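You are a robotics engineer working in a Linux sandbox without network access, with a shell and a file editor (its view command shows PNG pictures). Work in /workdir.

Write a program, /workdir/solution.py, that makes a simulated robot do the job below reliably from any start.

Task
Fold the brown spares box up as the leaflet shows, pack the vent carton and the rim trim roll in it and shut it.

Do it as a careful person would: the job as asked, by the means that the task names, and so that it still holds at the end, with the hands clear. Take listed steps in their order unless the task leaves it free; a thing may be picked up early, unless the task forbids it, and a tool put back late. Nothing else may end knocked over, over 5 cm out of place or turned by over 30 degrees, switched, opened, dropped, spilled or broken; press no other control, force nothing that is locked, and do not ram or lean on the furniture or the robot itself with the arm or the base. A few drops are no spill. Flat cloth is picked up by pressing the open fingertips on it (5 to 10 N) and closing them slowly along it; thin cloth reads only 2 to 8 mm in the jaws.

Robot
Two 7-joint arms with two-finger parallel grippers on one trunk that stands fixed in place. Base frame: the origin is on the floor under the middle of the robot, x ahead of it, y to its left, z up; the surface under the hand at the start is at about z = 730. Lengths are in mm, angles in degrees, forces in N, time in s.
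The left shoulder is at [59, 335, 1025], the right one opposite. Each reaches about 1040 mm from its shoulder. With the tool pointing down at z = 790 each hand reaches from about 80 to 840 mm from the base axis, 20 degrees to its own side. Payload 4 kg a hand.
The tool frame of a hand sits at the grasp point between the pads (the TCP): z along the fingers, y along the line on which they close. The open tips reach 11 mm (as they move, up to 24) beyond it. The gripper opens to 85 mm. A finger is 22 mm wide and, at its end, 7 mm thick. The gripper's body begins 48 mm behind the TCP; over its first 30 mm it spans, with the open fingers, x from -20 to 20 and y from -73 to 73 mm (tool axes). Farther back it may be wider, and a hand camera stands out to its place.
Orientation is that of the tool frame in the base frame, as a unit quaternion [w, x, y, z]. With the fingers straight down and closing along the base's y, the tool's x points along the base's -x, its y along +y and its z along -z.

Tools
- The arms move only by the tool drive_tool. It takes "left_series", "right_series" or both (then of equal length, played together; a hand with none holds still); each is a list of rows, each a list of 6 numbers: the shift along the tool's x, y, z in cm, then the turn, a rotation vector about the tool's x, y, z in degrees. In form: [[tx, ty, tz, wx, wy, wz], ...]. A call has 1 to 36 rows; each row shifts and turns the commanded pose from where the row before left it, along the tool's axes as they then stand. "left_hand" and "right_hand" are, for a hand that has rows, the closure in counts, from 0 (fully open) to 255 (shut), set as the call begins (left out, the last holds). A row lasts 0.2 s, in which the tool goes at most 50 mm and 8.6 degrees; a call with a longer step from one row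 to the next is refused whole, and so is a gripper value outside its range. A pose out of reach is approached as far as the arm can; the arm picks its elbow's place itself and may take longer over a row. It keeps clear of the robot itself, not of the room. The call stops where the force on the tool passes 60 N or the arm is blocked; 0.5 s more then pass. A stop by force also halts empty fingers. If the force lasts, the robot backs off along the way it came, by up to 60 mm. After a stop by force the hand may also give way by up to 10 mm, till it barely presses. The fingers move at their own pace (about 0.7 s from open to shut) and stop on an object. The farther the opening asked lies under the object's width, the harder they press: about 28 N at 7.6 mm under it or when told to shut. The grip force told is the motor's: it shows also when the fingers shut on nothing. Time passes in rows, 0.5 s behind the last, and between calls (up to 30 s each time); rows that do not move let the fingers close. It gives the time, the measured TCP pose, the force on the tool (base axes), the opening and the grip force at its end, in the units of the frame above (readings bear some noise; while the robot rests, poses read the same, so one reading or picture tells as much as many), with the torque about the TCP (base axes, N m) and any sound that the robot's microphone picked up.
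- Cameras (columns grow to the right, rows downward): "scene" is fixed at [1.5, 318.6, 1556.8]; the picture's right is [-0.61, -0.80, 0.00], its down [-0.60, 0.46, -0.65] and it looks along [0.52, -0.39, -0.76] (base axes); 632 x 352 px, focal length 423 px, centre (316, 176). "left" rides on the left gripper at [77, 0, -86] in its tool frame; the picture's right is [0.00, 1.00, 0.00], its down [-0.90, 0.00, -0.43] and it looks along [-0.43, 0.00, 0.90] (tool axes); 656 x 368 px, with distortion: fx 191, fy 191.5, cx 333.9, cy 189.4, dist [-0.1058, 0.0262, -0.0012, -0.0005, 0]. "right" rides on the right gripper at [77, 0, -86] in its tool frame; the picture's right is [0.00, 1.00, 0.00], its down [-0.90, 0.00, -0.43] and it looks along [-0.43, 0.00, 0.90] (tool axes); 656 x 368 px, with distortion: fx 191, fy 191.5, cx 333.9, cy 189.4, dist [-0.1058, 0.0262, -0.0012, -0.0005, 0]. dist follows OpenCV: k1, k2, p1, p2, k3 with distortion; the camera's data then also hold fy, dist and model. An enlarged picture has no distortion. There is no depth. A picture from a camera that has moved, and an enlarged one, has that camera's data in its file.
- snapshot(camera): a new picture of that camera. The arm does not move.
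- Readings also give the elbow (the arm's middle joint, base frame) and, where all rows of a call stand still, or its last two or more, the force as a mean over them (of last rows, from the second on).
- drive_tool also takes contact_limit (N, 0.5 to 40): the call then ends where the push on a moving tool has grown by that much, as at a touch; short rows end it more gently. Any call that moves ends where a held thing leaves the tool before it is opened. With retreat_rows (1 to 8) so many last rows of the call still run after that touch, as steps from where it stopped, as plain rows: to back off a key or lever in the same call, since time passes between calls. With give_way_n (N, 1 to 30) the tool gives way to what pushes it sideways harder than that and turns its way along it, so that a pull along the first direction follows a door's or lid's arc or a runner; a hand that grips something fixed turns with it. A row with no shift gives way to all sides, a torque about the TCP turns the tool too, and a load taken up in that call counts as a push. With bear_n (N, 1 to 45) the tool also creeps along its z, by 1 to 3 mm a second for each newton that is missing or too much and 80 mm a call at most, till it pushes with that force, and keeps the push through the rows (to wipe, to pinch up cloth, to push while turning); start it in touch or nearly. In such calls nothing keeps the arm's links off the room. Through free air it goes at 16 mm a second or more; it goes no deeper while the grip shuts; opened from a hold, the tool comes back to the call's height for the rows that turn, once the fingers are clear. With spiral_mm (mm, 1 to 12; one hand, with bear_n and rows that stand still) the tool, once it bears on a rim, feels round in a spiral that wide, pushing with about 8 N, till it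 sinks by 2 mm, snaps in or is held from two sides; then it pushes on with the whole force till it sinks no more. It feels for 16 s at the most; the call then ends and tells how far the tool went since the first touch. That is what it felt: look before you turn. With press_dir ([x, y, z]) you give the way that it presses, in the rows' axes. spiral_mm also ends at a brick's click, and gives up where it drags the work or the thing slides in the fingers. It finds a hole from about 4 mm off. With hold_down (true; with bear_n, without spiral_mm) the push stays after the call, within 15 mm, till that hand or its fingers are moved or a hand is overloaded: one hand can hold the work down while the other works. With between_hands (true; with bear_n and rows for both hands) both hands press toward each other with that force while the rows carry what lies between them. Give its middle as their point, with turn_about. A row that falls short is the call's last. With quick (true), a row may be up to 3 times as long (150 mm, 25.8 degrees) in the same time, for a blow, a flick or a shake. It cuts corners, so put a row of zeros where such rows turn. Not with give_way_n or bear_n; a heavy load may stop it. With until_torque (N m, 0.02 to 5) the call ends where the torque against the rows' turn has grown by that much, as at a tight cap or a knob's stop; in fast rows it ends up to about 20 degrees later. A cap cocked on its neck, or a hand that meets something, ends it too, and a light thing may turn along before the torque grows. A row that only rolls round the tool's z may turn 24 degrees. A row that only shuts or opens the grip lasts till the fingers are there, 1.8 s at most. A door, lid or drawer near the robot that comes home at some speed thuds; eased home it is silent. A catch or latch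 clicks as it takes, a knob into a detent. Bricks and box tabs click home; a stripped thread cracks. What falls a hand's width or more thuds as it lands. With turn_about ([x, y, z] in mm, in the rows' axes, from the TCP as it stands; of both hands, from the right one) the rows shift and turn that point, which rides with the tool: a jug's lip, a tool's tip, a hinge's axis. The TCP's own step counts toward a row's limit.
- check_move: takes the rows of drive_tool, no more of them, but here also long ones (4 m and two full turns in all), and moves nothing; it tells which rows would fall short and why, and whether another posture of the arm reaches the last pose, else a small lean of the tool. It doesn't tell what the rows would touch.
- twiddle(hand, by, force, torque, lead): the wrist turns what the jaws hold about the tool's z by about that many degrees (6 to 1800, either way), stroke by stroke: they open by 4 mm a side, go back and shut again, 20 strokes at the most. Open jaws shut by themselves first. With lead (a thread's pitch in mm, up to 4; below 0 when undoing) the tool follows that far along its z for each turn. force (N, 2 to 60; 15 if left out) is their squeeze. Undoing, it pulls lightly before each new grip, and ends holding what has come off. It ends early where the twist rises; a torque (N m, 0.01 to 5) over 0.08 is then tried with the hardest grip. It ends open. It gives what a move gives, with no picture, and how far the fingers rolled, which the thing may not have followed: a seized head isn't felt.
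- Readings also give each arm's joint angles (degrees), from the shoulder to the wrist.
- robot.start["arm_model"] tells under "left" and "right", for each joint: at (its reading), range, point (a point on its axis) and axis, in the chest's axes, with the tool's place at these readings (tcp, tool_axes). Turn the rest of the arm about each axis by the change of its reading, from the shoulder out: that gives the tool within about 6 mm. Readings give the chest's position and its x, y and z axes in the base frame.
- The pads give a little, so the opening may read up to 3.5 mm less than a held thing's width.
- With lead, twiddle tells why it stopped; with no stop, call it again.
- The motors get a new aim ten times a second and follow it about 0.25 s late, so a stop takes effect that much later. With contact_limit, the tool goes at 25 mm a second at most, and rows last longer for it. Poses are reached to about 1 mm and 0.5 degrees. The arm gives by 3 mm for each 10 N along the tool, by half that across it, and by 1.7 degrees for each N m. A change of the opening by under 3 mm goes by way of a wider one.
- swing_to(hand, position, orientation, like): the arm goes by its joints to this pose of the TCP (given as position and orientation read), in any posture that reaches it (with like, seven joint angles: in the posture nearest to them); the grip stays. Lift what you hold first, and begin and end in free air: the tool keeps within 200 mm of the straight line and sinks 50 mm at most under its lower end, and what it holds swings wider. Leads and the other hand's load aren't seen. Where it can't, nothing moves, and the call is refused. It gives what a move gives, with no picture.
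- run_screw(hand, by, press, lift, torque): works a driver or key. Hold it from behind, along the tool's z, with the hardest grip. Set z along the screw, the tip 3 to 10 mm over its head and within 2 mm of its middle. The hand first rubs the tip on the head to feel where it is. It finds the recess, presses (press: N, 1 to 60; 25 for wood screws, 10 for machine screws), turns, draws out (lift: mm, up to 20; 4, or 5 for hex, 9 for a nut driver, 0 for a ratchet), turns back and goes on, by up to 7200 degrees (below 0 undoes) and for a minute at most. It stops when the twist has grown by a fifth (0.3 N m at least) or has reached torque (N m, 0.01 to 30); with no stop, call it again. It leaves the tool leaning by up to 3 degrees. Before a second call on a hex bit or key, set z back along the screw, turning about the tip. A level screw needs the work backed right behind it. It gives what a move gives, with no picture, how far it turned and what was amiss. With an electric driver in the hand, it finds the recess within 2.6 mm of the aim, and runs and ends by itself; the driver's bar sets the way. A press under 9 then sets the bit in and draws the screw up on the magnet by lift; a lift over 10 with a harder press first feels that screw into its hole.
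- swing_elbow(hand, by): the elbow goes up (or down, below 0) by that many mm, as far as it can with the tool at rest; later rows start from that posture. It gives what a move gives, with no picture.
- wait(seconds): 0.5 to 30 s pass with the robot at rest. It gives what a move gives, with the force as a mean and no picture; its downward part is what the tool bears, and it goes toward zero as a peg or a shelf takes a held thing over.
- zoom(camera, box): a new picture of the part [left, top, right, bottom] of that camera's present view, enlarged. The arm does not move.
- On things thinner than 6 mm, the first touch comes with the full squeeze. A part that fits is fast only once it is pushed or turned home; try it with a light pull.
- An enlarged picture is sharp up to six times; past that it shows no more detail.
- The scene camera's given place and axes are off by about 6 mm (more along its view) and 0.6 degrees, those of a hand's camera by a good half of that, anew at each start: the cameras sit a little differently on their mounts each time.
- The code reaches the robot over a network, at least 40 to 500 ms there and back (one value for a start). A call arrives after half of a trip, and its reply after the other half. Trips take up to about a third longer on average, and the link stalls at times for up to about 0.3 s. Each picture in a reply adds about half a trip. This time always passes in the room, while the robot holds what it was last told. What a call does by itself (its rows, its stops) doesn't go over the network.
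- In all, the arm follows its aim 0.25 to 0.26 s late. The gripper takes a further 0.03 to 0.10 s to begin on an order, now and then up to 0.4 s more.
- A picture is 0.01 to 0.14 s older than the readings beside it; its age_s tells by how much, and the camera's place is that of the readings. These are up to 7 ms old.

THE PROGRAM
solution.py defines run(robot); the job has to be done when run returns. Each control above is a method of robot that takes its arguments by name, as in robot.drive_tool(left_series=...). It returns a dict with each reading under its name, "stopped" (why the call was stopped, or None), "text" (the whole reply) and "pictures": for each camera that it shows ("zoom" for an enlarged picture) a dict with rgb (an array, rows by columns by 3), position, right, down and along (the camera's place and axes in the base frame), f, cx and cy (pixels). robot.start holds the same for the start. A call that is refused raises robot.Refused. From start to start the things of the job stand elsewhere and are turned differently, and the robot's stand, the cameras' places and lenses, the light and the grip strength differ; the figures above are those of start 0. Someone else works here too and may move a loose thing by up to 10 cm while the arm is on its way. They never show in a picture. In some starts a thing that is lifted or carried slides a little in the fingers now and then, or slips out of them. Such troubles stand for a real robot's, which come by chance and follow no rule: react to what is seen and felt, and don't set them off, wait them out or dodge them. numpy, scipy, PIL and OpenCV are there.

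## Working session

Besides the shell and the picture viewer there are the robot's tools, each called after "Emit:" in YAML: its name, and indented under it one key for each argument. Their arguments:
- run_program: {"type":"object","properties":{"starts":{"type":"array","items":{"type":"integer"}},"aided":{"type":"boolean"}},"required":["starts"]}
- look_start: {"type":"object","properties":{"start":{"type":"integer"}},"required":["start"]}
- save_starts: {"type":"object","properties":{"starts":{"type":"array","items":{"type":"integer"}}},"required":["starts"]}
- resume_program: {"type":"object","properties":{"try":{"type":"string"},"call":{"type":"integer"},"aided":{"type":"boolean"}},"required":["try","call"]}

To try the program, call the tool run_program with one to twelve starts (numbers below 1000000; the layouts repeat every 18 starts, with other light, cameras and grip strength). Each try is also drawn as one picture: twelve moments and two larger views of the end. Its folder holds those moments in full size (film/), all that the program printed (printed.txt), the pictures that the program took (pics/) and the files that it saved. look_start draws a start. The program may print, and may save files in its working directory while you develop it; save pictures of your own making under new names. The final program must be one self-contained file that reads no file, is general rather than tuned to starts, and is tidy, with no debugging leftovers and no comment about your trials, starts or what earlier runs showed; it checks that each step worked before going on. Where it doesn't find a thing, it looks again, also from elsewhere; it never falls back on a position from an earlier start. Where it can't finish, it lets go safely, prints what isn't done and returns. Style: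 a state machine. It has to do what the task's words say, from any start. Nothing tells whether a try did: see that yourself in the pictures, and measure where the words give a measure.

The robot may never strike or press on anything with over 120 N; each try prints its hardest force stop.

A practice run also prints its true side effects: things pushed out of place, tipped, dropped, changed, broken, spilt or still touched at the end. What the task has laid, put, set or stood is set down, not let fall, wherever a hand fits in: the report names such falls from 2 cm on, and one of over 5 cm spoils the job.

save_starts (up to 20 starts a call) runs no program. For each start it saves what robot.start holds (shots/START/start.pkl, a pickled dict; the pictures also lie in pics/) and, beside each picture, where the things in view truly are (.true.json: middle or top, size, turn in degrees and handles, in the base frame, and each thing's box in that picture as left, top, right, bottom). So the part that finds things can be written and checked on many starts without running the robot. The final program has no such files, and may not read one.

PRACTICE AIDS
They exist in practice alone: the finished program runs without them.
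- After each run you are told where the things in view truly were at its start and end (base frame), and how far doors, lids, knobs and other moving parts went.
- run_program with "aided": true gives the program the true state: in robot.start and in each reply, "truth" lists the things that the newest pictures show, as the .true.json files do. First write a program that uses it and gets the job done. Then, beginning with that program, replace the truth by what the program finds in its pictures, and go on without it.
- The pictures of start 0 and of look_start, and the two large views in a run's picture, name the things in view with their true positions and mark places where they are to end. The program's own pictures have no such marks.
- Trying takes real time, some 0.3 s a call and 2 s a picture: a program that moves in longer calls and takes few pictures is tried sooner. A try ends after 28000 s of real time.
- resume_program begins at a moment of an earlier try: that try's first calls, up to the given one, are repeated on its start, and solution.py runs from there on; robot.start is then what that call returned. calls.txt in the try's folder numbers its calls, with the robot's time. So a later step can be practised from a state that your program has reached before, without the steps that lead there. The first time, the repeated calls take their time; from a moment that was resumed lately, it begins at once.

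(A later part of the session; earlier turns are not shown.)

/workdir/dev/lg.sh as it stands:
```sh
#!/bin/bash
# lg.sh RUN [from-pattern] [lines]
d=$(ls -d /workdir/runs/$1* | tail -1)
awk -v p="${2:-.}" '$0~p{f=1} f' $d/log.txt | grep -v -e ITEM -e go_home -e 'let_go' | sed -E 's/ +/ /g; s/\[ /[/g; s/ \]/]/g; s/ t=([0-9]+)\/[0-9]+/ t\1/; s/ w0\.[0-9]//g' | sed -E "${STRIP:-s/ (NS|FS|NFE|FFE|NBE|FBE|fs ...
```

```bash
cd /workdir; dev/lg.sh 051 'raise_front_wall' 40 | tail -n +3
```

```text
 [20] t311 raise_front_wall l [-20.5 51.8 59.3] e[-0.5 -1.8 3.3] F[-1.5 0.5 5.3] FW=91 WT=51 IW=24
 [21] t312 raise_front_wall l [-20.4 54.1 59.] e[-0.4 -2.9 4.] F[-0.7 -1.8 5.3] FW=88 WT=54 IW=24
 [22] t313 raise_front_wall l [-20.5 65.5 55.9] e[-0.5 -1. 1.9] F[0.2 1.5 2.1] w46.3 FW=92 WT=53 IW=22
 [23] t316 pinch_front_wall l [-20.2 70. 26.1] e[-0.2 -1.5 2.1] F[-0.7 -1. 5.] w46.3 FW=91 WT=91 IW=34
 [24] t317 pinch_front_wall l [-19.5 68.7 23.2] e[0.5 0.7 4.2] F[-0.2 3.8 9.5] w31.2 FW=89 WT=98 IW=38
 [25] t319 pinch_front_wall l [-18.9 68. 10.1] e[1.1 -0.5 4.1] F[0.3 3. 7.2] w31.2 FW=90 WT=98 IW=50
 [26] t320 pinch_front_wall l [-20.4 66.1 2.] e[-0.4 -0.9 3.] F[-1.2 -0.5 7.6] w35.7 FW=89 WT=97 IW=45
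 [27] t322 pinch_front_wall l [-20.1 69.2 2.6] e[-0.1 -0.8 0.6] F[-0.1 -2.8 1.5] w29.7 FW=88 WT=97 IW=56
 [28] t323 pinch_front_wall l [-20.3 71.5 3.3] e[-0.3 -2. -0.2] F[-0.3 -5.9 1.9] w25.3 FW=89 WT=96 IW=63
 [29] t324 pinch_front_wall l [-20.2 75.8 4.5] e[-0.2 -1.7 0.] F[1.5 -3.1 0.4] w17.1 FW=89 WT=75 IW=95
 [30] t326 pinch_front_wall l [-20.1 79.6 4.7] e[-0.1 1.1 -0.3] F[-1.7 -1.1 -1.] w9.0 FW=90 WT=71 IW=109
 [31] t329 lock_front_wall r [70.9 77.6 85.4] e[-1.1 2.3 0.4] F[-0.8 -0.3 0.5] FW=90 WT=72 IW=108
 [32] t331 lock_front_wall r [71.3 75.8 58.] e[-0.7 0.8 -1.] F[-0.4 -1.4 0.2] FW=90 WT=72 IW=108
 [33] t333 lock_front_wall r [69.2 71.6 40.3] e[4.6 0.9 16.2] F[-0.3 -4.6 24.4] FW=90 WT=76 IW=104 BW=-1
 TEXT heard: click, click
 [34] t334 lock_front_wall l [-19.6 79.5 4.1] e[0.4 1. -0.9] F[0.1 0.7 -1.3] w9.6 FW=90 WT=81 IW=99 BW=-1
 [35] t335 lock_front_wall l [-19.5 78.3 5.] e[0.5 -0.2 0.] F[-0.9 -0.3 0.8] w35.0 FW=90 WT=93 IW=88 BW=-1
 [36] t337 lock_front_wall r [68.6 74.1 100.5] e[-0.4 2.6 0.5] F[-0.1 -0.2 -0.6] l [-18.3 79.6 100.6] e[1.2 1.3 0.6] F[0. 0.6 0.2] w35.0 FW=89 WT=92 IW=87
 [41] t345 LOOK q=0.93 est (488.7,-101.8,729.6) 1.9 fw=89 wt=86 iw=94 | box [489.0, -101.0, 732.0] -178.0 0 FW=89 WT=92 IW=87
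== [41] t345 fold the far wing | FW=89 WT=92 IW=87 box [489.0, -101.0, 732.0] -178.0 0 | est (488.7,-101.8,729.6) 1.9 fw=89 wt=86 iw=94
== END [41] t345 ['fold the far wing', 'fold the near wing', 'fold the flap', 'raise the back wall', 'pack the vent carton', 'pack the rim trim roll', 'shut the lid'] FW=89 WT=92 IW=87 box [
```

```bash
cd /workdir; dev/lg.sh 048_start6 'lock_front_wall' 7; dev/lg.sh 046 'lock_front_wall' 7; dev/lg.sh 048_start6 'pack the vent' 75 | grep -v LOOK | sed -E 's/FW=.*BW=/BW=/' | cut -c1-170; grep ITEM runs/048_start6/log.txt | tail -22 | sed -E 's/ +/ /g' | cut -c1-150
```

```text
 [205] t375 lock_front_wall l [71.6 76.8 83.2] e[-0.4 1.5 -1.8] F[-0.4 -0.8 -0.7] FW=90 WT=72 IW=108 NW=1?
 [206] t377 lock_front_wall l [72.7 76. 58.] e[0.7 0.8 -1.] F[-0.7 0.2 0.1] FW=90 WT=72 IW=108 NW=1?
 TEXT heard: click, click
 [207] t379 lock_front_wall l [72.2 72. 38.6] e[6.7 4.6 20.] F[-1.1 -4.1 23.2] FW=90 WT=80 IW=100 NW=1
 [208] t380 lock_front_wall r [-19. 79.4 5.6] e[1. 0.9 0.6] F[-0. 2.9 -2.5] w10.2 FW=90 WT=82 IW=99 NW=1
 [209] t382 lock_front_wall r [-19.9 78.9 5.6] e[0.1 0.4 0.6] F[-0.8 -0.2 -0.9] w33.9 FW=90 WT=92 IW=88 BW=-1 NW=1
 [210] t384 lock_front_wall l [73. 74.1 97.7] e[0.9 2. -2.3] F[0.1 -0.4 0.7] r [-19.2 78.7 102.5] e[0.7 -0.2 2.5] F[0.4 -0.3 0.3] w33.9 FW=89 WT=92 IW=87 NW=1
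 [28] t340 lock_front_wall r [72.4 75.8 85.3] e[0.4 0.5 0.3] F[0.2 0.4 -0.2] FW=90 WT=72 IW=108
 [29] t342 lock_front_wall r [72.1 78.9 58.3] e[0.1 1.3 -0.7] F[-0.6 0.1 -0.3] FW=90 WT=73 IW=108
 [30] t345 lock_front_wall r [70.3 74.2 40.4] e[5.6 2.5 18.4] F[-2.4 -5.2 27.3] FW=90 WT=76 IW=104 BW=-1
 TEXT heard: click, click
 [31] t346 lock_front_wall l [-18.8 82.2 3.7] e[1.2 1.2 1.2] F[1.3 2.7 -0.6] w9.4 FW=90 WT=82 IW=99 BW=-1
 [32] t348 lock_front_wall l [-19.6 81. 3.5] e[0.4 0. 1.] F[0.1 0.1 0.1] w34.7 FW=90 WT=95 IW=85 BW=-1 LID=-1
 [33] t351 lock_front_wall r [70.1 75. 99.2] e[-0.3 0.9 -0.8] F[-0.2 -1.3 -0.5] l [-17.9 82. 100.3] e[1.7 0.9 0.3] F[0.1 0.5 -0.7] w34.7 FW=89 WT=94 IW=85
== [300] t553 pack the vent carton | BW=42 NW=98? FWg=97? FL=51 box [438.0, -139.0, 731.0] 0.0 0 | est (438.6,-137.0,729.6) -0.3 fw=88 wt=86 iw=94 bw=46 l=-4 f=52 fw=103 
 [306] t559 pick_up r [441.6 -419.4 262.4] e[1.6 0.6 2.4] F[0.2 0.7 0.5] BW=42 NW=98 FWg=97 FL=51
 [307] t561 pick_up l [667.8 123.8 227.8] e[-0.8 1.2 -2.2] F[-0.3 0.2 -0.2] w85.1 BW=42 NW=98 FWg=97 FL=51
 [309] t563 pick_up l [668.7 118.2 61.6] e[1. -2.6 1.6] F[0. -0.6 2.] w85.1 BW=42 NW=98 FWg=97 FL=51
 [311] t564 pick_up l [667.6 120.4 37.7] e[-0. -1.2 0.7] F[-0.5 0. 0.4] w85.1 BW=42 NW=98 FWg=97 FL=51
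 [312] t566 pick_up l [667.4 120.4 1.2] e[-0.2 -1.2 -0.8] F[0.3 -0.4 0.] w85.1 BW=42 NW=98 FWg=97? FL=51
 [313] t568 pick_up l [667.5 120.3 1.8] e[-0.1 -1.4 -0.2] F[0.9 1.1 1.7] w47.3 BW=42 NW=98 FWg=97? FL=51
 [314] t570 pick_up l [667.1 121.2 82.4] e[-0.5 -0.4 0.6] F[-0.9 -0.8 -0.4] w47.3 BW=42 NW=98 FWg=97 FL=51
 [315] t576 put_down l [405.1 -135.3 82.8] e[0.9 1.1 1.] F[0. -1. -0.1] w47.3 BW=42 NW=98? FWg=97 FL=51?
 TEXT stopped in row 3 (left hand): the force on the tool changed by as much as was asked; the commanded pose now lies on the row's line, as far along as the tool got
 [316] t580 put_down l [403.2 -134.2 4.7] e[0. 0. 0.] F[-0.5 0.8 2.9] w47.3 BW=42 NW=98? FWg=97 FL=51?
 [317] t581 put_down l [403.1 -134.2 2.8] e[-0.1 0. -1.9] F[-0.6 1. 0.1] w62.5 BW=42 NW=98? FWg=97 FL=51?
 [318] t582 put_down l [404.3 -138.5 74.2] e[0.1 -2.2 -0.8] F[0. 0.3 0.5] w62.5 BW=42 NW=98? FWg=97 FL=51?
 [319] t584 put_down l [402.5 -138.9 227.6] e[-1.7 -2.6 -2.4] F[-1.2 -0.7 -0.2] w62.5 BW=42 NW=98 FWg=97 FL=51
== [320] t584 pack the rim trim roll | BW=42 NW=98 FWg=97 FL=51 box [438.0, -139.0, 731.0] 0.0 0 | est (438.2,-138.8,729.6) -0.4 fw=88 wt=86 iw=94 bw=45 l=-3 f=52 fw=101 
 [326] t591 pick_up r [437.6 -418.3 263.3] e[-2.4 1.7 3.3] F[-0.1 0. 0.] BW=42 NW=98 FWg=97 FL=51
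 [327] t594 pick_up l [762.6 151.2 232.8] e[-1. -2.2 1.2] F[0.1 -1. 1.5] w84.6 BW=42? NW=98 FWg=97? FL=51
 [329] t596 pick_up l [756.5 149.3 63.7] e[-2.3 0.2 3.3] F[-0.3 0.7 2.] w84.6 BW=42 NW=98 FWg=97? FL=51
 [331] t597 pick_up l [756.5 149.6 41.] e[-0.6 1. 3.7] F[0.1 0.5 1.4] w84.6 BW=42 NW=98 FWg=97? FL=51
 [332] t599 pick_up l [756.4 149.2 1.1] e[-0.7 0.5 -1.1] F[0.3 -0.5 -0.2] w84.6 BW=42 NW=98 FWg=97? FL=51
 [333] t600 pick_up l [755.9 149.4 1.7] e[-1.2 0.7 -0.5] F[0.4 -0.2 0.4] w44.9 BW=42 NW=98 FWg=97? FL=51
!! SETBACK [333] t600 Setback the roll is not between the fingers
== [333] t600 recover | BW=42 NW=98 FWg=97? FL=51 box [438.0, -139.0, 731.0] 0.0 0 | est (438.1,-138.6,729.6) -0.3 fw=88 wt=86 iw=94 bw=45 l=-3 f=52 fw=101 nw=98
 TEXT left hand out of reach, approached as far as the arm can: row 8 (row 8: joint 4 at its end (1 is at the shoulder); short by 13.0 mm and 0.0 degrees)
!! SETBACK [335] t604 Setback the left hand fell short of its aim
== [335] t604 recover | BW=42? NW=98 FWg=97? FL=51 box [438.0, -139.0, 731.0] 0.0 0 | est (438.1,-138.6,729.6) -0.3 fw=88 wt=86 iw=94 bw=45 l=-3 f=52 fw=101 nw=98
 TEXT left hand out of reach, approached as far as the arm can: row 2 (row 2: joint 4 at its end (1 is at the shoulder); short by 8.0 mm and 0.0 degrees)
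!! SETBACK [337] t607 Setback the left hand fell short of its aim
== [337] t607 recover | BW=42? NW=98 FWg=97? FL=51 box [438.0, -139.0, 731.0] 0.0 0 | est (438.1,-138.6,729.6) -0.3 fw=88 wt=86 iw=94 bw=45 l=-3 f=52 fw=101 nw=98
 TEXT left hand out of reach, approached as far as the arm can: row 2 (row 2: joint 4 at its end (1 is at the shoulder); short by 11.0 mm and 0.0 degrees)
== [339] t610 pack the rim trim roll | BW=42? NW=98 FWg=97? FL=51 box [438.0, -139.0, 731.0] 0.0 0 | est (438.1,-138.6,729.6) -0.3 fw=88 wt=86 iw=94 bw=45 l=-3 f=52 fw=10
 [345] t617 pick_up r [438.9 -423. 262.7] e[-1.1 -3. 2.7] F[-0.4 -0.6 0.7] BW=42 NW=98 FWg=97 FL=51
 [346] t625 pick_up l [704.7 118.6 229.9] e[0.2 -0.6 -0.1] F[-0.3 -0.3 -0.8] w84.9 BW=42 NW=98 FWg=97? FL=51
 [348] t627 pick_up l [702.5 117.9 62.7] e[1.6 2.1 2.7] F[-0.4 0.6 -1.1] w84.8 BW=42 NW=98 FWg=97? FL=51
 [350] t628 pick_up l [703. 117.4 38.7] e[1.3 1.2 1.7] F[0.4 0.6 -0.3] w84.8 BW=42 NW=98 FWg=97? FL=51
 [351] t630 pick_up l [700.8 116.9 2.2] e[-0.9 0.7 0.2] F[0.6 0.4 -1.] w84.8 BW=42 NW=98 FWg=97? FL=51
 [352] t633 pick_up l [700.9 117. 2.6] e[-0.8 0.8 0.6] F[-1. -0.8 3.] w55.8 BW=42 NW=98 FWg=97? FL=51
 [353] t634 pick_up l [700.7 116.5 81.] e[-1.1 0.2 -0.5] F[-0.3 -0.5 0.] w55.8 BW=42 NW=98 FWg=97? FL=51
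 [355] t647 put_down l [484.6 -134.5 81.4] e[0.4 2.2 -0.1] F[0.9 0.8 0.2] w55.8 BW=42 NW=98 FWg=97? FL=51?
 TEXT stopped in row 3 (left hand): the force on the tool changed by as much as was asked; the commanded pose now lies on the row's line, as far along as the tool got
 [356] t651 put_down l [484.7 -134.2 5.5] e[0. 0. 0.] F[0.3 -0.7 -0.1] w55.8 BW=42 NW=98 FWg=97? FL=51?
 [357] t652 put_down l [485.4 -134.8 6.4] e[0.7 -0.7 0.9] F[0.4 -0.1 -0.5] w70.1 BW=42 NW=98 FWg=97? FL=51?
 [358] t653 put_down l [484.4 -139.5 75.5] e[0.2 -2.8 0.5] F[0.5 -0.3 0.3] w70.1 BW=42 NW=98 FWg=97? FL=51?
 [359] t655 put_down l [480.2 -139.2 230.3] e[-4. -2.4 0.3] F[-0.4 -0.6 -0.1] w70.1 BW=42 NW=98 FWg=97 FL=51
== [360] t655 shut the lid | BW=42 NW=98 FWg=97 FL=51 box [439.0, -140.0, 731.0] 0.0 0 | est (439.2,-138.7,729.6) -0.3 fw=88 wt=86 iw=94 bw=44 l=-3 f=52 fw=100 nw=99
!! SETBACK [365] t659 Misplaced the box is out of reach
== [365] t659 arrange | BW=42 NW=98 FWg=97 FL=51 box [439.0, -140.0, 731.0] 0.0 0 | est (438.6,-138.7,729.6) -0.3 fw=88 wt=86 iw=94 bw=44 l=-3 f=52 fw=101 nw=97
 PLACE [420. -140. 729.6] -1
 [373] t668 pull_box r [0.6 75.7 73.9] e[0.6 -2.6 0.9] F[0.5 1. 0.] w40.0 BW=42? NW=98 FWg=97? FL=51
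 [376] t669 pull_box r [1. 76.8 62.8] e[1. -1.5 -0.2] F[-0.2 0.9 0.6] w40.0 BW=42? NW=98 FWg=97? FL=51
 [377] t671 pull_box r [-0.2 79.4 32.9] e[-0.2 1.1 -0.1] F[0.4 0.4 -0.7] w40.0 BW=42? NW=98 FWg=97? FL=51
 [378] t673 pull_box r [-0.3 79.4 33.1] e[-0.3 1.1 0.1] F[1.2 -0. -0.2] w9.5 BW=42? NW=98 FWg=97? FL=51
 [379] t675 pull_box r [-17.8 79.8 33.] e[-0.1 -0.6 0.] F[-0. -0.2 0.1] w9.5 l [0.8 -167.9 230.1] e[0.1 0.2 0.1] F[-0.2 0. 0.4] BW=42? NW=98 FWg=97? FL=51
 [380] t676 pull_box r [-0.1 77.8 33.] e[-0.1 -0.5 0.] F[0. 0.2 -0.5] w30.8 BW=42? NW=98 FWg=97? FL=51
 [381] t677 pull_box r [2.3 80.6 94.1] e[2.3 2.3 1.1] F[0.1 -1. -0.5] w30.8 BW=42? NW=98 FWg=97 FL=51
== [386] t680 shut the lid | BW=41 NW=98 FWg=97 FL=51 box [421.0, -139.0, 731.0] 0.0 0 | est (420.4,-138.6,729.6) -0.1 fw=88 wt=86 iw=94 bw=44 l=-4 f=53 fw=101 nw=98
!! SETBACK [390] t682 Misplaced the box is out of reach
== [390] t682 arrange | BW=41 NW=98 FWg=97 FL=51 box [421.0, -139.0, 731.0] 0.0 0 | est (420.5,-138.7,729.6) -0.1 fw=88 wt=86 iw=94 bw=44 l=-3 f=52 fw=101 nw=98
 PLACE [420. -140. 729.6] -1
== [397] t687 shut the lid | BW=41 NW=98 FWg=97 FL=51 box [421.0, -139.0, 731.0] 0.0 0 | est (420.5,-138.7,729.6) -0.1 fw=88 wt=86 iw=94 bw=44 l=-3 f=53 fw=101 nw=98
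!! SETBACK [401] t689 Misplaced the box is out of reach
== [401] t689 arrange | BW=41 NW=98 FWg=97 FL=51 box [421.0, -139.0, 731.0] 0.0 0 | est (420.5,-138.7,729.6) -0.1 fw=88 wt=86 iw=94 bw=43 l=-3 f=53 fw=101 nw=97
 [185] t=327/455 ITEM blue 0.9829059829059829 q=0.98 [668.3 122.5 729.6] 0 [668.0, 121.0, 744.0] -1.0 0
 [185] t=327/455 ITEM black 0.7727272727272727 q=0.77 [762.8 154. 729.6] 0 [759.0, 149.0, 740.0] 152.0 0
 [219] t=394/533 ITEM blue 1.0 q=1.00 [667.9 122.5 729.6] 0 [668.0, 121.0, 744.0] -1.0 0
 [219] t=394/533 ITEM black 0.7727272727272727 q=0.77 [763.1 154.1 729.6] 0 [759.0, 149.0, 740.0] 152.0 0
 [240] t=432/595 ITEM blue 0.9913793103448276 q=0.99 [667.9 122.5 729.6] 0 [668.0, 121.0, 744.0] -1.0 0
 [240] t=432/595 ITEM black 0.7619047619047619 q=0.76 [763. 153.9 729.6] 0 [759.0, 149.0, 740.0] 152.0 0
 [261] t=473/657 ITEM blue 1.0 q=1.00 [668. 122.7 729.6] 0 [668.0, 121.0, 744.0] -1.0 0
 [261] t=473/657 ITEM black 0.8095238095238095 q=0.81 [763.3 154.2 729.6] 0 [759.0, 149.0, 740.0] 152.0 0
 [285] t=521/719 ITEM blue 0.9915254237288136 q=0.99 [668.1 122.7 729.6] 0 [668.0, 121.0, 744.0] -1.0 0
 [285] t=521/719 ITEM black 0.8095238095238095 q=0.81 [762.1 154.1 729.6] 0 [759.0, 149.0, 740.0] 152.0 0
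 [305] t=557/771 ITEM blue 0.9739130434782609 q=0.97 [668.5 122.6 729.6] 0 [668.0, 121.0, 744.0] -1.0 0
 [305] t=557/771 ITEM black 0.8181818181818182 q=0.82 [763.5 153.7 729.6] 0 [759.0, 149.0, 740.0] 152.0 0
 [308] t=561/775 ITEM blue 0.7564102564102564 q=0.76 [667.7 120.8 729.6] -1 [668.0, 121.0, 744.0] -1.0 0
 [310] t=563/778 ITEM blue 0.9871794871794872 q=0.99 [667.6 121.6 729.6] 0 [668.0, 121.0, 744.0] -1.0 0
 [320] t=584/802 ITEM blue 1.0 q=1.00 [ 403.3 -134.3 732.6] 0 [403.0, -134.0, 747.0] 0.0 0
 [325] t=590/808 ITEM black 0.8387096774193549 q=0.84 [763.6 153.4 729.6] 0 [759.0, 149.0, 740.0] 152.0 0
 [328] t=594/812 ITEM black 1.0 q=1.00 [758.8 149.1 729.6] 0 [759.0, 149.0, 740.0] 152.0 0
 [330] t=596/815 ITEM black 1.0 q=1.00 [757.1 148.7 729.6] 0 [757.0, 148.0, 740.0] 152.0 0
 [344] t=615/831 ITEM black 0.8918918918918919 q=0.89 [704.5 119.2 729.6] 0 [701.0, 115.0, 740.0] 152.0 0
 [347] t=625/839 ITEM black 0.8181818181818182 q=0.82 [701. 115.8 729.6] 0 [701.0, 115.0, 740.0] 152.0 0
 [349] t=627/842 ITEM black 0.7857142857142857 q=0.79 [701.7 116.3 729.6] 0 [701.0, 115.0, 740.0] 152.0 0
 [360] t=655/864 ITEM black 0.9318181818181818 q=0.93 [ 488.2 -133.9 732.6] 0 [486.0, -134.0, 743.0] -88.0 0
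```

```bash
cd /workdir; ls; ls dev dev/src; wc -l dev/src/*.py; cat dev/src/a_head.py dev/src/b_shapes.py
```

```text
dev
m1.png
m2.png
pics
runs
shots
solution.py
start0
tab.py
dev:
col.py
ed.py
err.py
exp1.py
fitc.py
geo.py
kin.py
lg.sh
lib0.py
lib1.py
lib2.py
m1.py
mk.py
mont.py
o12.png
o6.png
o9.png
ops.py
shim.py
src
t1.py
t2.py
t3.py
t4.py
t5.py
t6.py
t7.py
t8.py
t9.py
top.py
top12.npy
top6.npy
top9.npy
vlib.py
x1.py
x2.py
x3.py
x4.py

dev/src:
a_head.py
b_shapes.py
c_vision.py
d_motion.py
e_bench.py
f_job.py
   72 dev/src/a_head.py
  132 dev/src/b_shapes.py
  253 dev/src/c_vision.py
  233 dev/src/d_motion.py
  361 dev/src/e_bench.py
  457 dev/src/f_job.py
 1508 total
"""Folds the brown spares box, packs the vent carton and the rim trim roll in it and shuts it.

The job is a state machine (class Job). Lengths are in mm, angles in degrees, forces in N.

Work is described in the box frame: its origin is on the table under the middle of the box's
floor, x points away from the robot, y toward the box's front wall and z up. Where the lid lies
to the robot's left the frame is mirrored and the hands swap their parts.
"""
from collections import Counter, namedtuple
from contextlib import suppress
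from functools import partial

import cv2
import numpy as np
from scipy import ndimage
from scipy.spatial import cKDTree
from scipy.spatial.transform import Rotation

X, Y, Z = np.eye(3)
TABLE_HEIGHT = 730.0        # roughly; it is measured by touch


class Setback(Exception):
    """A step did not go as it should. The state machine looks again and repeats it."""


class Misplaced(Setback):
    """The box or an item does not lie where the work needs it."""


class Slipped(Setback):
    """What was between the fingers has left them."""


def vec(*values):
    return np.array(values, float)


def cos_sin(angle):
    return np.cos(np.radians(angle)), np.sin(np.radians(angle))


def turn(axis, angle):
    """The matrix of a turn about a unit axis."""
    c, s = cos_sin(angle)
    x, y, z = axis
    return c * np.eye(3) + s * np.array([[0, -z, y], [z, 0, -x], [-y, x, 0]]) + (1 - c) * np.outer(axis, axis)


def wrap(angle, low=-180.0):
    return (angle - low) % 360.0 + low


class Frame:
    """A place on the table. With handed = -1 its y axis is mirrored."""

    def __init__(self, x, y, z, yaw=0.0, handed=1):
        self.origin = vec(x, y, z)
        self.yaw = yaw
        self.handed = handed
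        self.axes = turn(Z, yaw) * vec(1, handed, 1)

    def world(self, points):
        return self.origin + np.asarray(points, float) @ self.axes.T

    def local(self, points):
        return (np.asarray(points, float) - self.origin) @ self.axes

    def heading(self, angle):
        return self.yaw + self.handed * angle


# ---------------------------------------------------------------------------------------------
# The shapes of the things
# ---------------------------------------------------------------------------------------------

CARD = 3.0                  # thickness of the card
SIDE_HINGE, SIDE_LENGTH = 96.5, 45.2
EAR_HINGE = 78.2
FRONT_HINGE, FRONT_LENGTH = 81.7, 94.8
BACK_HINGE, BACK_LENGTH = -81.6, 44.8
LID_HINGE, LID_LENGTH = -126.4, 153.2
WING_HINGE, WING_LENGTH = 92.0, 36.5
FLAP_HINGE, FLAP_LENGTH = -279.6, 36.9
WALL_HEIGHT = 48.0
CARTON_SIZE = (80.0, 48.0, 28.0)
ROLL_DIAMETER, ROLL_HEIGHT = 56.0, 20.0
SIDES = {"far": 1, "near": -1}

# A convex piece of a thing. One that hangs on a parent folds up about the line through `hinge`
# that lies square to `outward`, by the angle that bears its name.
Slab = namedtuple("Slab", "name outline thickness parent hinge outward", defaults=(None, None, None))


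def oblong(x0, x1, y0, y1):
    return [(x0, y0), (x1, y0), (x1, y1), (x0, y1)]


def blank_slabs():
    """The panels of the box as they lie when it is flat."""
    def across(name, parent, half, y0, y1, taper=0.0):
        outline = [(-half, y0), (half, y0), (half - taper, y1), (taper - half, y1)]
        return Slab(name, outline, CARD, parent, (0, y0), np.sign(y1 - y0) * Y)

    slabs = [
        Slab("floor", oblong(-SIDE_HINGE, SIDE_HINGE, BACK_HINGE, FRONT_HINGE), CARD),
        across("front wall", "floor", 95.0, FRONT_HINGE, 126.7),
        across("wall top", "front wall", 94.0, 126.7, 133.4),
        across("inner wall", "wall top", 93.5, 133.4, FRONT_HINGE + FRONT_LENGTH, taper=3.0),
        across("back wall", "floor", 95.0, BACK_HINGE, LID_HINGE),
        across("lid", "back wall", WING_HINGE, LID_HINGE, FLAP_HINGE),
        across("flap", "lid", 87.5, FLAP_HINGE, FLAP_HINGE - FLAP_LENGTH, taper=12.3)]
    for where, sign in SIDES.items():
        def piece(name, parent, hinge, outward, outline):
            slabs.append(Slab(name, np.array(outline) * (sign, 1), CARD, parent,
                              (sign * hinge[0], hinge[1]), outward * vec(sign, 1, 1)))

        side = f"{where} side"
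        piece(side, "floor", (SIDE_HINGE, 0), X, oblong(SIDE_HINGE, SIDE_HINGE + SIDE_LENGTH, -EAR_HINGE, EAR_HINGE))
        piece(f"{where} front ear", side, (0, EAR_HINGE), Y,
              [(99.5, EAR_HINGE), (140, EAR_HINGE), (140, 118), (130.3, 136.5), (99.5, 136.5)])
        piece(f"{where} back ear", side, (0, -EAR_HINGE), -Y,
              [(99.5, -EAR_HINGE), (140, -EAR_HINGE), (140, -110), (130, -130), (99.5, -130)])
        piece(f"{where} wing", "lid", (WING_HINGE, 0), X,
              [(92, -131), (107, -140), (117.5, -153), (128.5, -173), (128.5, -258), (92, -273)])
        piece("inner wall", "wall top", (0, 133.4), Y, oblong(37, 69, 170, 179.5))
    return slabs


def carton_slabs(length, width, height):
    return [Slab("carton", oblong(-length / 2, length / 2, -width / 2, width / 2), height)]


def roll_slabs():
    return [Slab("roll", ROLL_DIAMETER / 2 * np.transpose(cos_sin(np.arange(0, 360, 15))), ROLL_HEIGHT)]


class Thing:
    """A body of slabs, with what is known of its place and its hinges."""

    def __init__(self, colour, slabs, spacing):
        self.colour = colour
        self.slabs = slabs
        self.state = dict(x=0.0, y=0.0, z=TABLE_HEIGHT, yaw=0.0, handed=1)
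        self.state.update({slab.name: 0.0 for slab in slabs if slab.parent})
        self.corners, points, directions, owners = [], [], [], []
        for index, slab in enumerate(slabs):
            low = np.c_[slab.outline, np.zeros(len(slab.outline))]
            high = low + slab.thickness * Z
            self.corners.append(np.vstack([low, high]))
            for start, end in zip(np.vstack([low, high, low]),
                                  np.vstack([np.roll(low, 1, 0), np.roll(high, 1, 0), high])):
                length = np.linalg.norm(end - start)
                count = round(length / spacing)
                points += [start + (end - start) * (i + 0.5) / count for i in range(count)]
                directions += [(end - start) / length] * count
                owners += [index] * count
        self.edge_points, self.edge_directions, self.owners = map(np.array, (points, directions, owners))

    @property
    def frame(self):
        return Frame(*(self.state[key] for key in ("x", "y", "z", "yaw", "handed")))

    def placements(self):
        """The turn and the shift that take each slab to where it is."""
        frame = self.frame
        placed = {}
        for slab in self.slabs:
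            if slab.parent is None:
                placed[slab.name] = frame.axes, frame.origin
            elif slab.name not in placed:
                rotation, shift = placed[slab.parent]
                fold = turn(vec(slab.outward[1], -slab.outward[0], 0), self.state[slab.name])
                pivot = vec(*slab.hinge, CARD / 2)
                placed[slab.name] = rotation @ fold, shift + rotation @ (pivot - fold @ pivot)
        return [np.array(part) for part in zip(*(placed[slab.name] for slab in self.slabs))]

    def edges(self, which=slice(None)):
        """Points on the slabs' edges, and the edges' directions there."""
        rotations, shifts = self.placements()
        rotations, shifts = rotations[self.owners[which]], shifts[self.owners[which]]
        return (np.einsum("nij,nj->ni", rotations, self.edge_points[which]) + shifts,
                np.einsum("nij,nj->ni", rotations, self.edge_directions[which]))

    def outline(self, eye, room):
        """The edge points on the outline as seen from the eye, with that much free background beside
        them: their indices, their places and the directions that lead away from the thing."""
        points, directions = self.edges()
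        normals = np.cross(directions, points - eye)
        normals /= np.linalg.norm(normals, axis=1)[:, None] + 1e-9
        rays = points + np.multiply.outer([0.2, room, -0.2, -room], normals) - eye
        flat = rays[..., :2] / np.maximum(-rays[..., 2:], 1.0)
        covered = np.zeros(flat.shape[:2], bool)
        for corners, rotation, shift in zip(self.corners, *self.placements()):
            rays = corners @ rotation.T + shift - eye
            hull = cv2.convexHull((rays[:, :2] / np.maximum(-rays[:, 2:], 1.0)).astype(np.float32))[:, 0]
            inward = (np.roll(hull, -1, 0) - hull) @ [[0, 1], [-1, 0]]
            covered |= np.all(flat @ inward.T >= np.sum(hull * inward, axis=1), axis=-1)
        ahead = ~covered[0] & ~covered[1] & covered[2] & covered[3]
        behind = covered[0] & covered[1] & ~covered[2] & ~covered[3]
        which = np.flatnonzero(ahead | behind)
        return which, points[which], normals[which] * np.where(ahead[which], 1, -1)[:, None]
```

```bash
cd /workdir; cat dev/src/c_vision.py
```

```text
# ---------------------------------------------------------------------------------------------
# Seeing
# ---------------------------------------------------------------------------------------------

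TABLE_COLOUR = vec(112, 148, 130)
PLACE = dict(x=30.0, y=30.0, yaw=10.0)      # how far a fit may be expected to move a thing
FOUND, SURE = 0.5, 0.75                     # the share of a thing's outline that has to agree


class View:
    """A picture with its colours sorted. `mount` corrects the camera's given place: a shift, a turn
    in degrees, and the pixels by which the card's edge seems to lie too far out."""

    def __init__(self, picture, mount):
        self.picture = picture
        self.mount = mount
        self.axes = np.array([picture["right"], picture["down"], picture["along"]], float)
        rgb = cv2.GaussianBlur(np.asarray(picture["rgb"], np.float32), (0, 0), 0.7)
        green = (rgb[..., 1] > 1.15 * rgb[..., 0] + 3) & (rgb[..., 1] > rgb[..., 2])
        glare = rgb.min(axis=2) > 225
        if green.sum() > 500:
            rgb *= TABLE_COLOUR / np.median(rgb[green], axis=0)
        self.green = rgb[..., 1]
        total = rgb.sum(axis=2) + 15
        warm = (rgb[..., 0] - rgb[..., 1]) / total
        yellow = (rgb[..., 1] - rgb[..., 2]) / total
        light = total / TABLE_COLOUR.sum()
        bright = np.maximum(light - 1.45, glare - 0.5) / 10
        # Each tone is above zero on things of that colour.
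        self.tones = {
            "table": np.minimum(-0.04 - warm, yellow),
            "brown": np.minimum(warm + 0.025, yellow - 0.035),
            "blue": np.maximum(-0.02 - yellow, np.minimum(bright, 0.02 - yellow)),
            "black": np.minimum.reduce([warm + 0.045, 0.035 - yellow, yellow + 0.03, (0.95 - light) / 5])}
        labels, _ = ndimage.label(self.tones["black"] > 0)
        own_hand = np.isin(labels, labels[-1, labels.shape[1] // 4:-labels.shape[1] // 4]) & (labels > 0)
        self.masks = {colour: (tone > 0) & ~own_hand for colour, tone in self.tones.items()}
        # White counts as blue only where it is print or glare on something blue.
        labels, _ = ndimage.label(self.masks["blue"])
        share = np.bincount(labels.ravel(), (yellow < -0.07).ravel()) / np.bincount(labels.ravel())
        self.masks["blue"] &= share[labels] > 0.15
        self.masks["black"] = ndimage.binary_fill_holes(self.masks["black"]) & ~self.masks["blue"]

    @property
    def eye(self):
        return self.picture["position"] + self.mount[:3] @ self.axes

    def project(self, points):
        """The pixels at which the points show; far off the picture for those out of sight."""
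        picture = self.picture
        axes = Rotation.from_rotvec(np.radians(self.mount[3:6])).as_matrix() @ self.axes
        x, y, z = np.moveaxis((points - self.eye) @ axes.T, -1, 0)
        x, y = x / np.maximum(z, 1e-3), y / np.maximum(z, 1e-3)
        r2 = x * x + y * y
        k1, k2, p1, p2, k3 = picture.get("dist", np.zeros(5))
        gain = 1 + r2 * (k1 + r2 * (k2 + r2 * k3))
        u = (x * gain + 2 * p1 * x * y + p2 * (r2 + 2 * x * x)) * picture["f"] + picture["cx"]
        v = (y * gain + 2 * p2 * x * y + p1 * (r2 + 2 * y * y)) * picture.get("fy", picture["f"]) + picture["cy"]
        return np.where((r2 < 6)[..., None], np.stack([u, v], -1), -1e4)

    def background(self, colour):
        return (self.masks["table"] | self.masks["brown"]) & ~self.masks[colour]

    @staticmethod
    def sample(image, pixels, order=0):
        return ndimage.map_coordinates(image.astype(np.float32), [pixels[..., 1], pixels[..., 0]], order=order)

    def contrast(self, colour, points):
        """1 where the points show that colour, -1 on its background, 0 on anything else."""
        return self.sample(self.masks[colour] * 1.0 - self.background(colour), self.project(points))

    def find_edges(self, thing, reach):
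        """Looks across the thing's expected outline for the real one, so many pixels each way."""
        which, points, normals = thing.outline(self.eye, 5.0)
        pixels = self.project(points)
        along = self.project(points + thing.edges(which)[1]) - pixels
        across = along @ [[0, 1], [-1, 0]] / (np.linalg.norm(along, axis=1)[:, None] + 1e-9)
        across *= np.sign(np.sum(across * (self.project(points + normals) - pixels), axis=1))[:, None]
        steps = np.arange(-reach - 2, reach + 2.1, 0.5)
        lines = pixels[:, None] + steps[:, None] * across[:, None]
        tone = self.sample(self.tones[thing.colour], lines, order=1)
        inside = self.sample(self.masks[thing.colour], lines) > 0
        outside = self.sample(self.background(thing.colour), lines) > 0
        before, after = tone[:, 4:-5], tone[:, 5:-4]
        crossing = (before > 0) & (after <= 0) & inside[:, :-9] & outside[:, 9:]
        offsets = np.where(crossing, steps[4:-5] + 0.5 * before / np.maximum(before - after, 1e-9), np.inf)
        offsets = offsets[np.arange(len(which)), np.abs(offsets).argmin(axis=1)]
        found = np.isfinite(offsets)
        plain = (inside | outside)[:, [0, -1]].all(axis=1)
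        pixels, across = pixels[found] + offsets[found, None] * across[found], across[found]
        if thing.colour == "black":
            pixels = self.halfway(pixels, across)
        return which[found], pixels, across, np.sum(plain | found)

    def halfway(self, pixels, across):
        """In the blur at a dark thing's edge the background's hue prevails: brightness tells the edge better."""
        steps = np.arange(-1.5, 3.6, 0.5)
        light = self.sample(self.green, pixels[:, None] + steps[:, None] * across[:, None], order=1)
        dark = (light[:, -1:] - light) / np.maximum(light[:, -1:] - light[:, :1], 10)
        return pixels + (steps[0] - 0.25 + 0.5 * np.clip(dark, 0, 1).sum(axis=1))[:, None] * across


def match(thing, views, margin, shifts=((0, 0),), yaws=(0,)):
    """How well the thing's outline suits the views (-1 to 1), for each of the turns and shifts."""
    centre = thing.frame.origin
    shifts = np.c_[shifts, np.zeros(len(shifts))][:, None] + centre
    scores = np.zeros((len(yaws), len(shifts)))
    for view in views:
        _, points, normals = thing.outline(view.eye, margin)
        every = max(1, len(points) * scores.size // 3000000)
        for sign in (1, -1) if len(points) else ():
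            probes = (points - sign * margin * normals - centre)[::every]
            for row, yaw in zip(scores, yaws):
                row += sign * view.contrast(thing.colour, shifts + probes @ turn(Z, yaw).T).mean(axis=1)
    return scores / (2 * len(views))


def search(thing, views, span, step, yaws, allowed=None, count=1):
    """The likeliest states of the thing within span of where it was, the best first."""
    ticks = np.arange(-span, span + 1, step)
    shifts = np.stack(np.meshgrid(ticks, ticks), -1).reshape(-1, 2)
    if allowed:
        shifts = shifts[allowed(shifts + thing.frame.origin[:2])]
    if not len(shifts):
        return []
    scores = match(thing, views, max(0.8 * step, 4.0), shifts, yaws)
    states = []
    for row in np.argsort(-scores.max(axis=1))[:count]:
        x, y = thing.frame.origin[:2] + shifts[scores[row].argmax()]
        states.append(dict(thing.state, x=x, y=y, yaw=wrap(thing.state["yaw"] + yaws[row])))
    return states


def fit(thing, views, spreads, mounts=()):
    """Fits the outline to the edges in the views. Free to change are the entries of the thing's state
    that have a spread, and the given camera mounts. Tells what share of the outline in sight agrees."""
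    free = [(thing.state, key, thing.state[key], spread) for key, spread in spreads.items()]
    free += [(mount, i, 0.0, spread) for mount in mounts for i, spread in enumerate((4, 4, 8, 0.5, 0.5, 0.5, 0.5))]
    for reach in (7, 5, 3, 2.5, 2.5):
        edges = [view.find_edges(thing, reach) for view in views]

        def misses():
            points = thing.edges()[0]
            return np.concatenate([
                np.sum((pixels - view.project(points[which])) * across, axis=1) - view.mount[6]
                for view, (which, pixels, across, _) in zip(views, edges)])

        miss = misses()
        if len(miss) < 12:
            return 0.0
        slopes = []
        for owner, key, _, spread in free:
            owner[key] += 0.01 * spread
            slopes.append((miss - misses()) / 0.01)
            owner[key] -= 0.01 * spread
        slopes = np.array(slopes)
        drift = np.array([(owner[key] - expected) / spread for owner, key, expected, spread in free])
        change = np.zeros(len(free))
        for _ in range(5):
            weighted = slopes / (1 + ((miss - change @ slopes) / (reach / 4)) ** 2)
            change = np.linalg.solve(weighted @ slopes.T + np.eye(len(free)), weighted @ miss - drift)
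        for (owner, key, _, spread), amount in zip(free, change):
            owner[key] += amount * spread
    return np.sum(np.abs(misses()) < 1.5) / sum(edge[3] for edge in edges)


def locate(thing, views, spreads, span, step, yaws, allowed=None, mounts=()):
    """Finds the thing where it was or else within span of there. Tells what share of its outline agrees,
    or 0 if it is not found. The given camera mounts are fitted anew along with it."""
    def agreement(state):
        thing.state = dict(state)
        for mount in mounts:
            mount[:] = 0
        return fit(thing, views, spreads, mounts)

    def sharpen(state):
        thing.state = state
        return search(thing, views, step, step / 4, np.arange(-8, 9, 2) if len(yaws) > 1 else yaws)[0]

    before = dict(thing.state)
    share = 0.0 if mounts else agreement(before)
    if share < SURE:
        thing.state = before
        guesses = [sharpen(state) for state in [before] + search(thing, views, span, step, yaws, allowed, count=5)]
        share = agreement(max(guesses, key=agreement))
    if share < FOUND:
        thing.state = before
        return 0.0
    return share


def read_hinges(thing, views, shapes):
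    """Gives the thing that one of the shapes (hinge angles by name) which suits the views best.
    It stays as expected where they can't tell."""
    expected = dict(thing.state)

    def score(shape):
        thing.state.update(shape)
        return match(thing, views, 4.0)[0, 0] - max(abs(shape[name] - expected[name]) for name in shape) / 4000

    thing.state.update(max(shapes, key=score))


def angles_of(name, first, last, step):
    return [{name: float(angle)} for angle in range(first, last + 1, step)]


class TableMap:
    """The table seen from above: where its top is, and what other things stand on it."""

    CELL = 4.0
    CORNER = vec(100, -700)
    SIZE = (220, 350)

    def __init__(self, views, height):
        cells = np.moveaxis(np.indices(self.SIZE), 0, -1) * self.CELL + self.CORNER
        points = np.dstack([cells, np.full(self.SIZE, height)])
        bare = np.any([view.sample(view.masks["table"], view.project(points)) for view in views], axis=0)
        labels, _ = ndimage.label(ndimage.binary_opening(bare, iterations=2))
        areas = np.bincount(labels.ravel())
        self.bare = (labels > 0) & (areas[labels] > 1500)
        if not self.bare.any():
            raise Setback("the table is not in sight")
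        self.top = self.fill(np.argwhere(self.bare))
        self.inside = ndimage.distance_transform_edt(np.pad(self.top, 1))[1:-1, 1:-1] * self.CELL
        self.inside -= ndimage.distance_transform_edt(~self.top) * self.CELL
        self.clear = None

    def fill(self, cells):
        hull = cv2.convexHull(np.round(cells[:, ::-1]).astype(np.int32))
        return cv2.fillConvexPoly(np.zeros(self.SIZE, np.uint8), hull, 1) > 0

    def mark_obstacles(self, things):
        """Whatever hides the table, besides these things, is to be kept clear of."""
        blocked = self.top & ~self.bare
        for thing in things:
            for corners, rotation, shift in zip(thing.corners, *thing.placements()):
                footprint = self.fill(((corners @ rotation.T + shift)[:, :2] - self.CORNER) / self.CELL)
                blocked &= ndimage.distance_transform_edt(~footprint) * self.CELL > 12 + corners[:, 2].max()
        blocked = ndimage.binary_opening(blocked, iterations=4)
        self.clear = ndimage.distance_transform_edt(~blocked) * self.CELL if blocked.any() else self.inside * 0 + 500

    def read(self, image, points):
        cells = (np.asarray(points)[..., :2] - self.CORNER) / self.CELL
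        return ndimage.map_coordinates(image, np.moveaxis(cells, -1, 0), order=1, mode="nearest")

    def from_edge(self, points):
        return self.read(self.inside, points)

    def from_obstacles(self, points):
        return self.read(self.clear, points)
```

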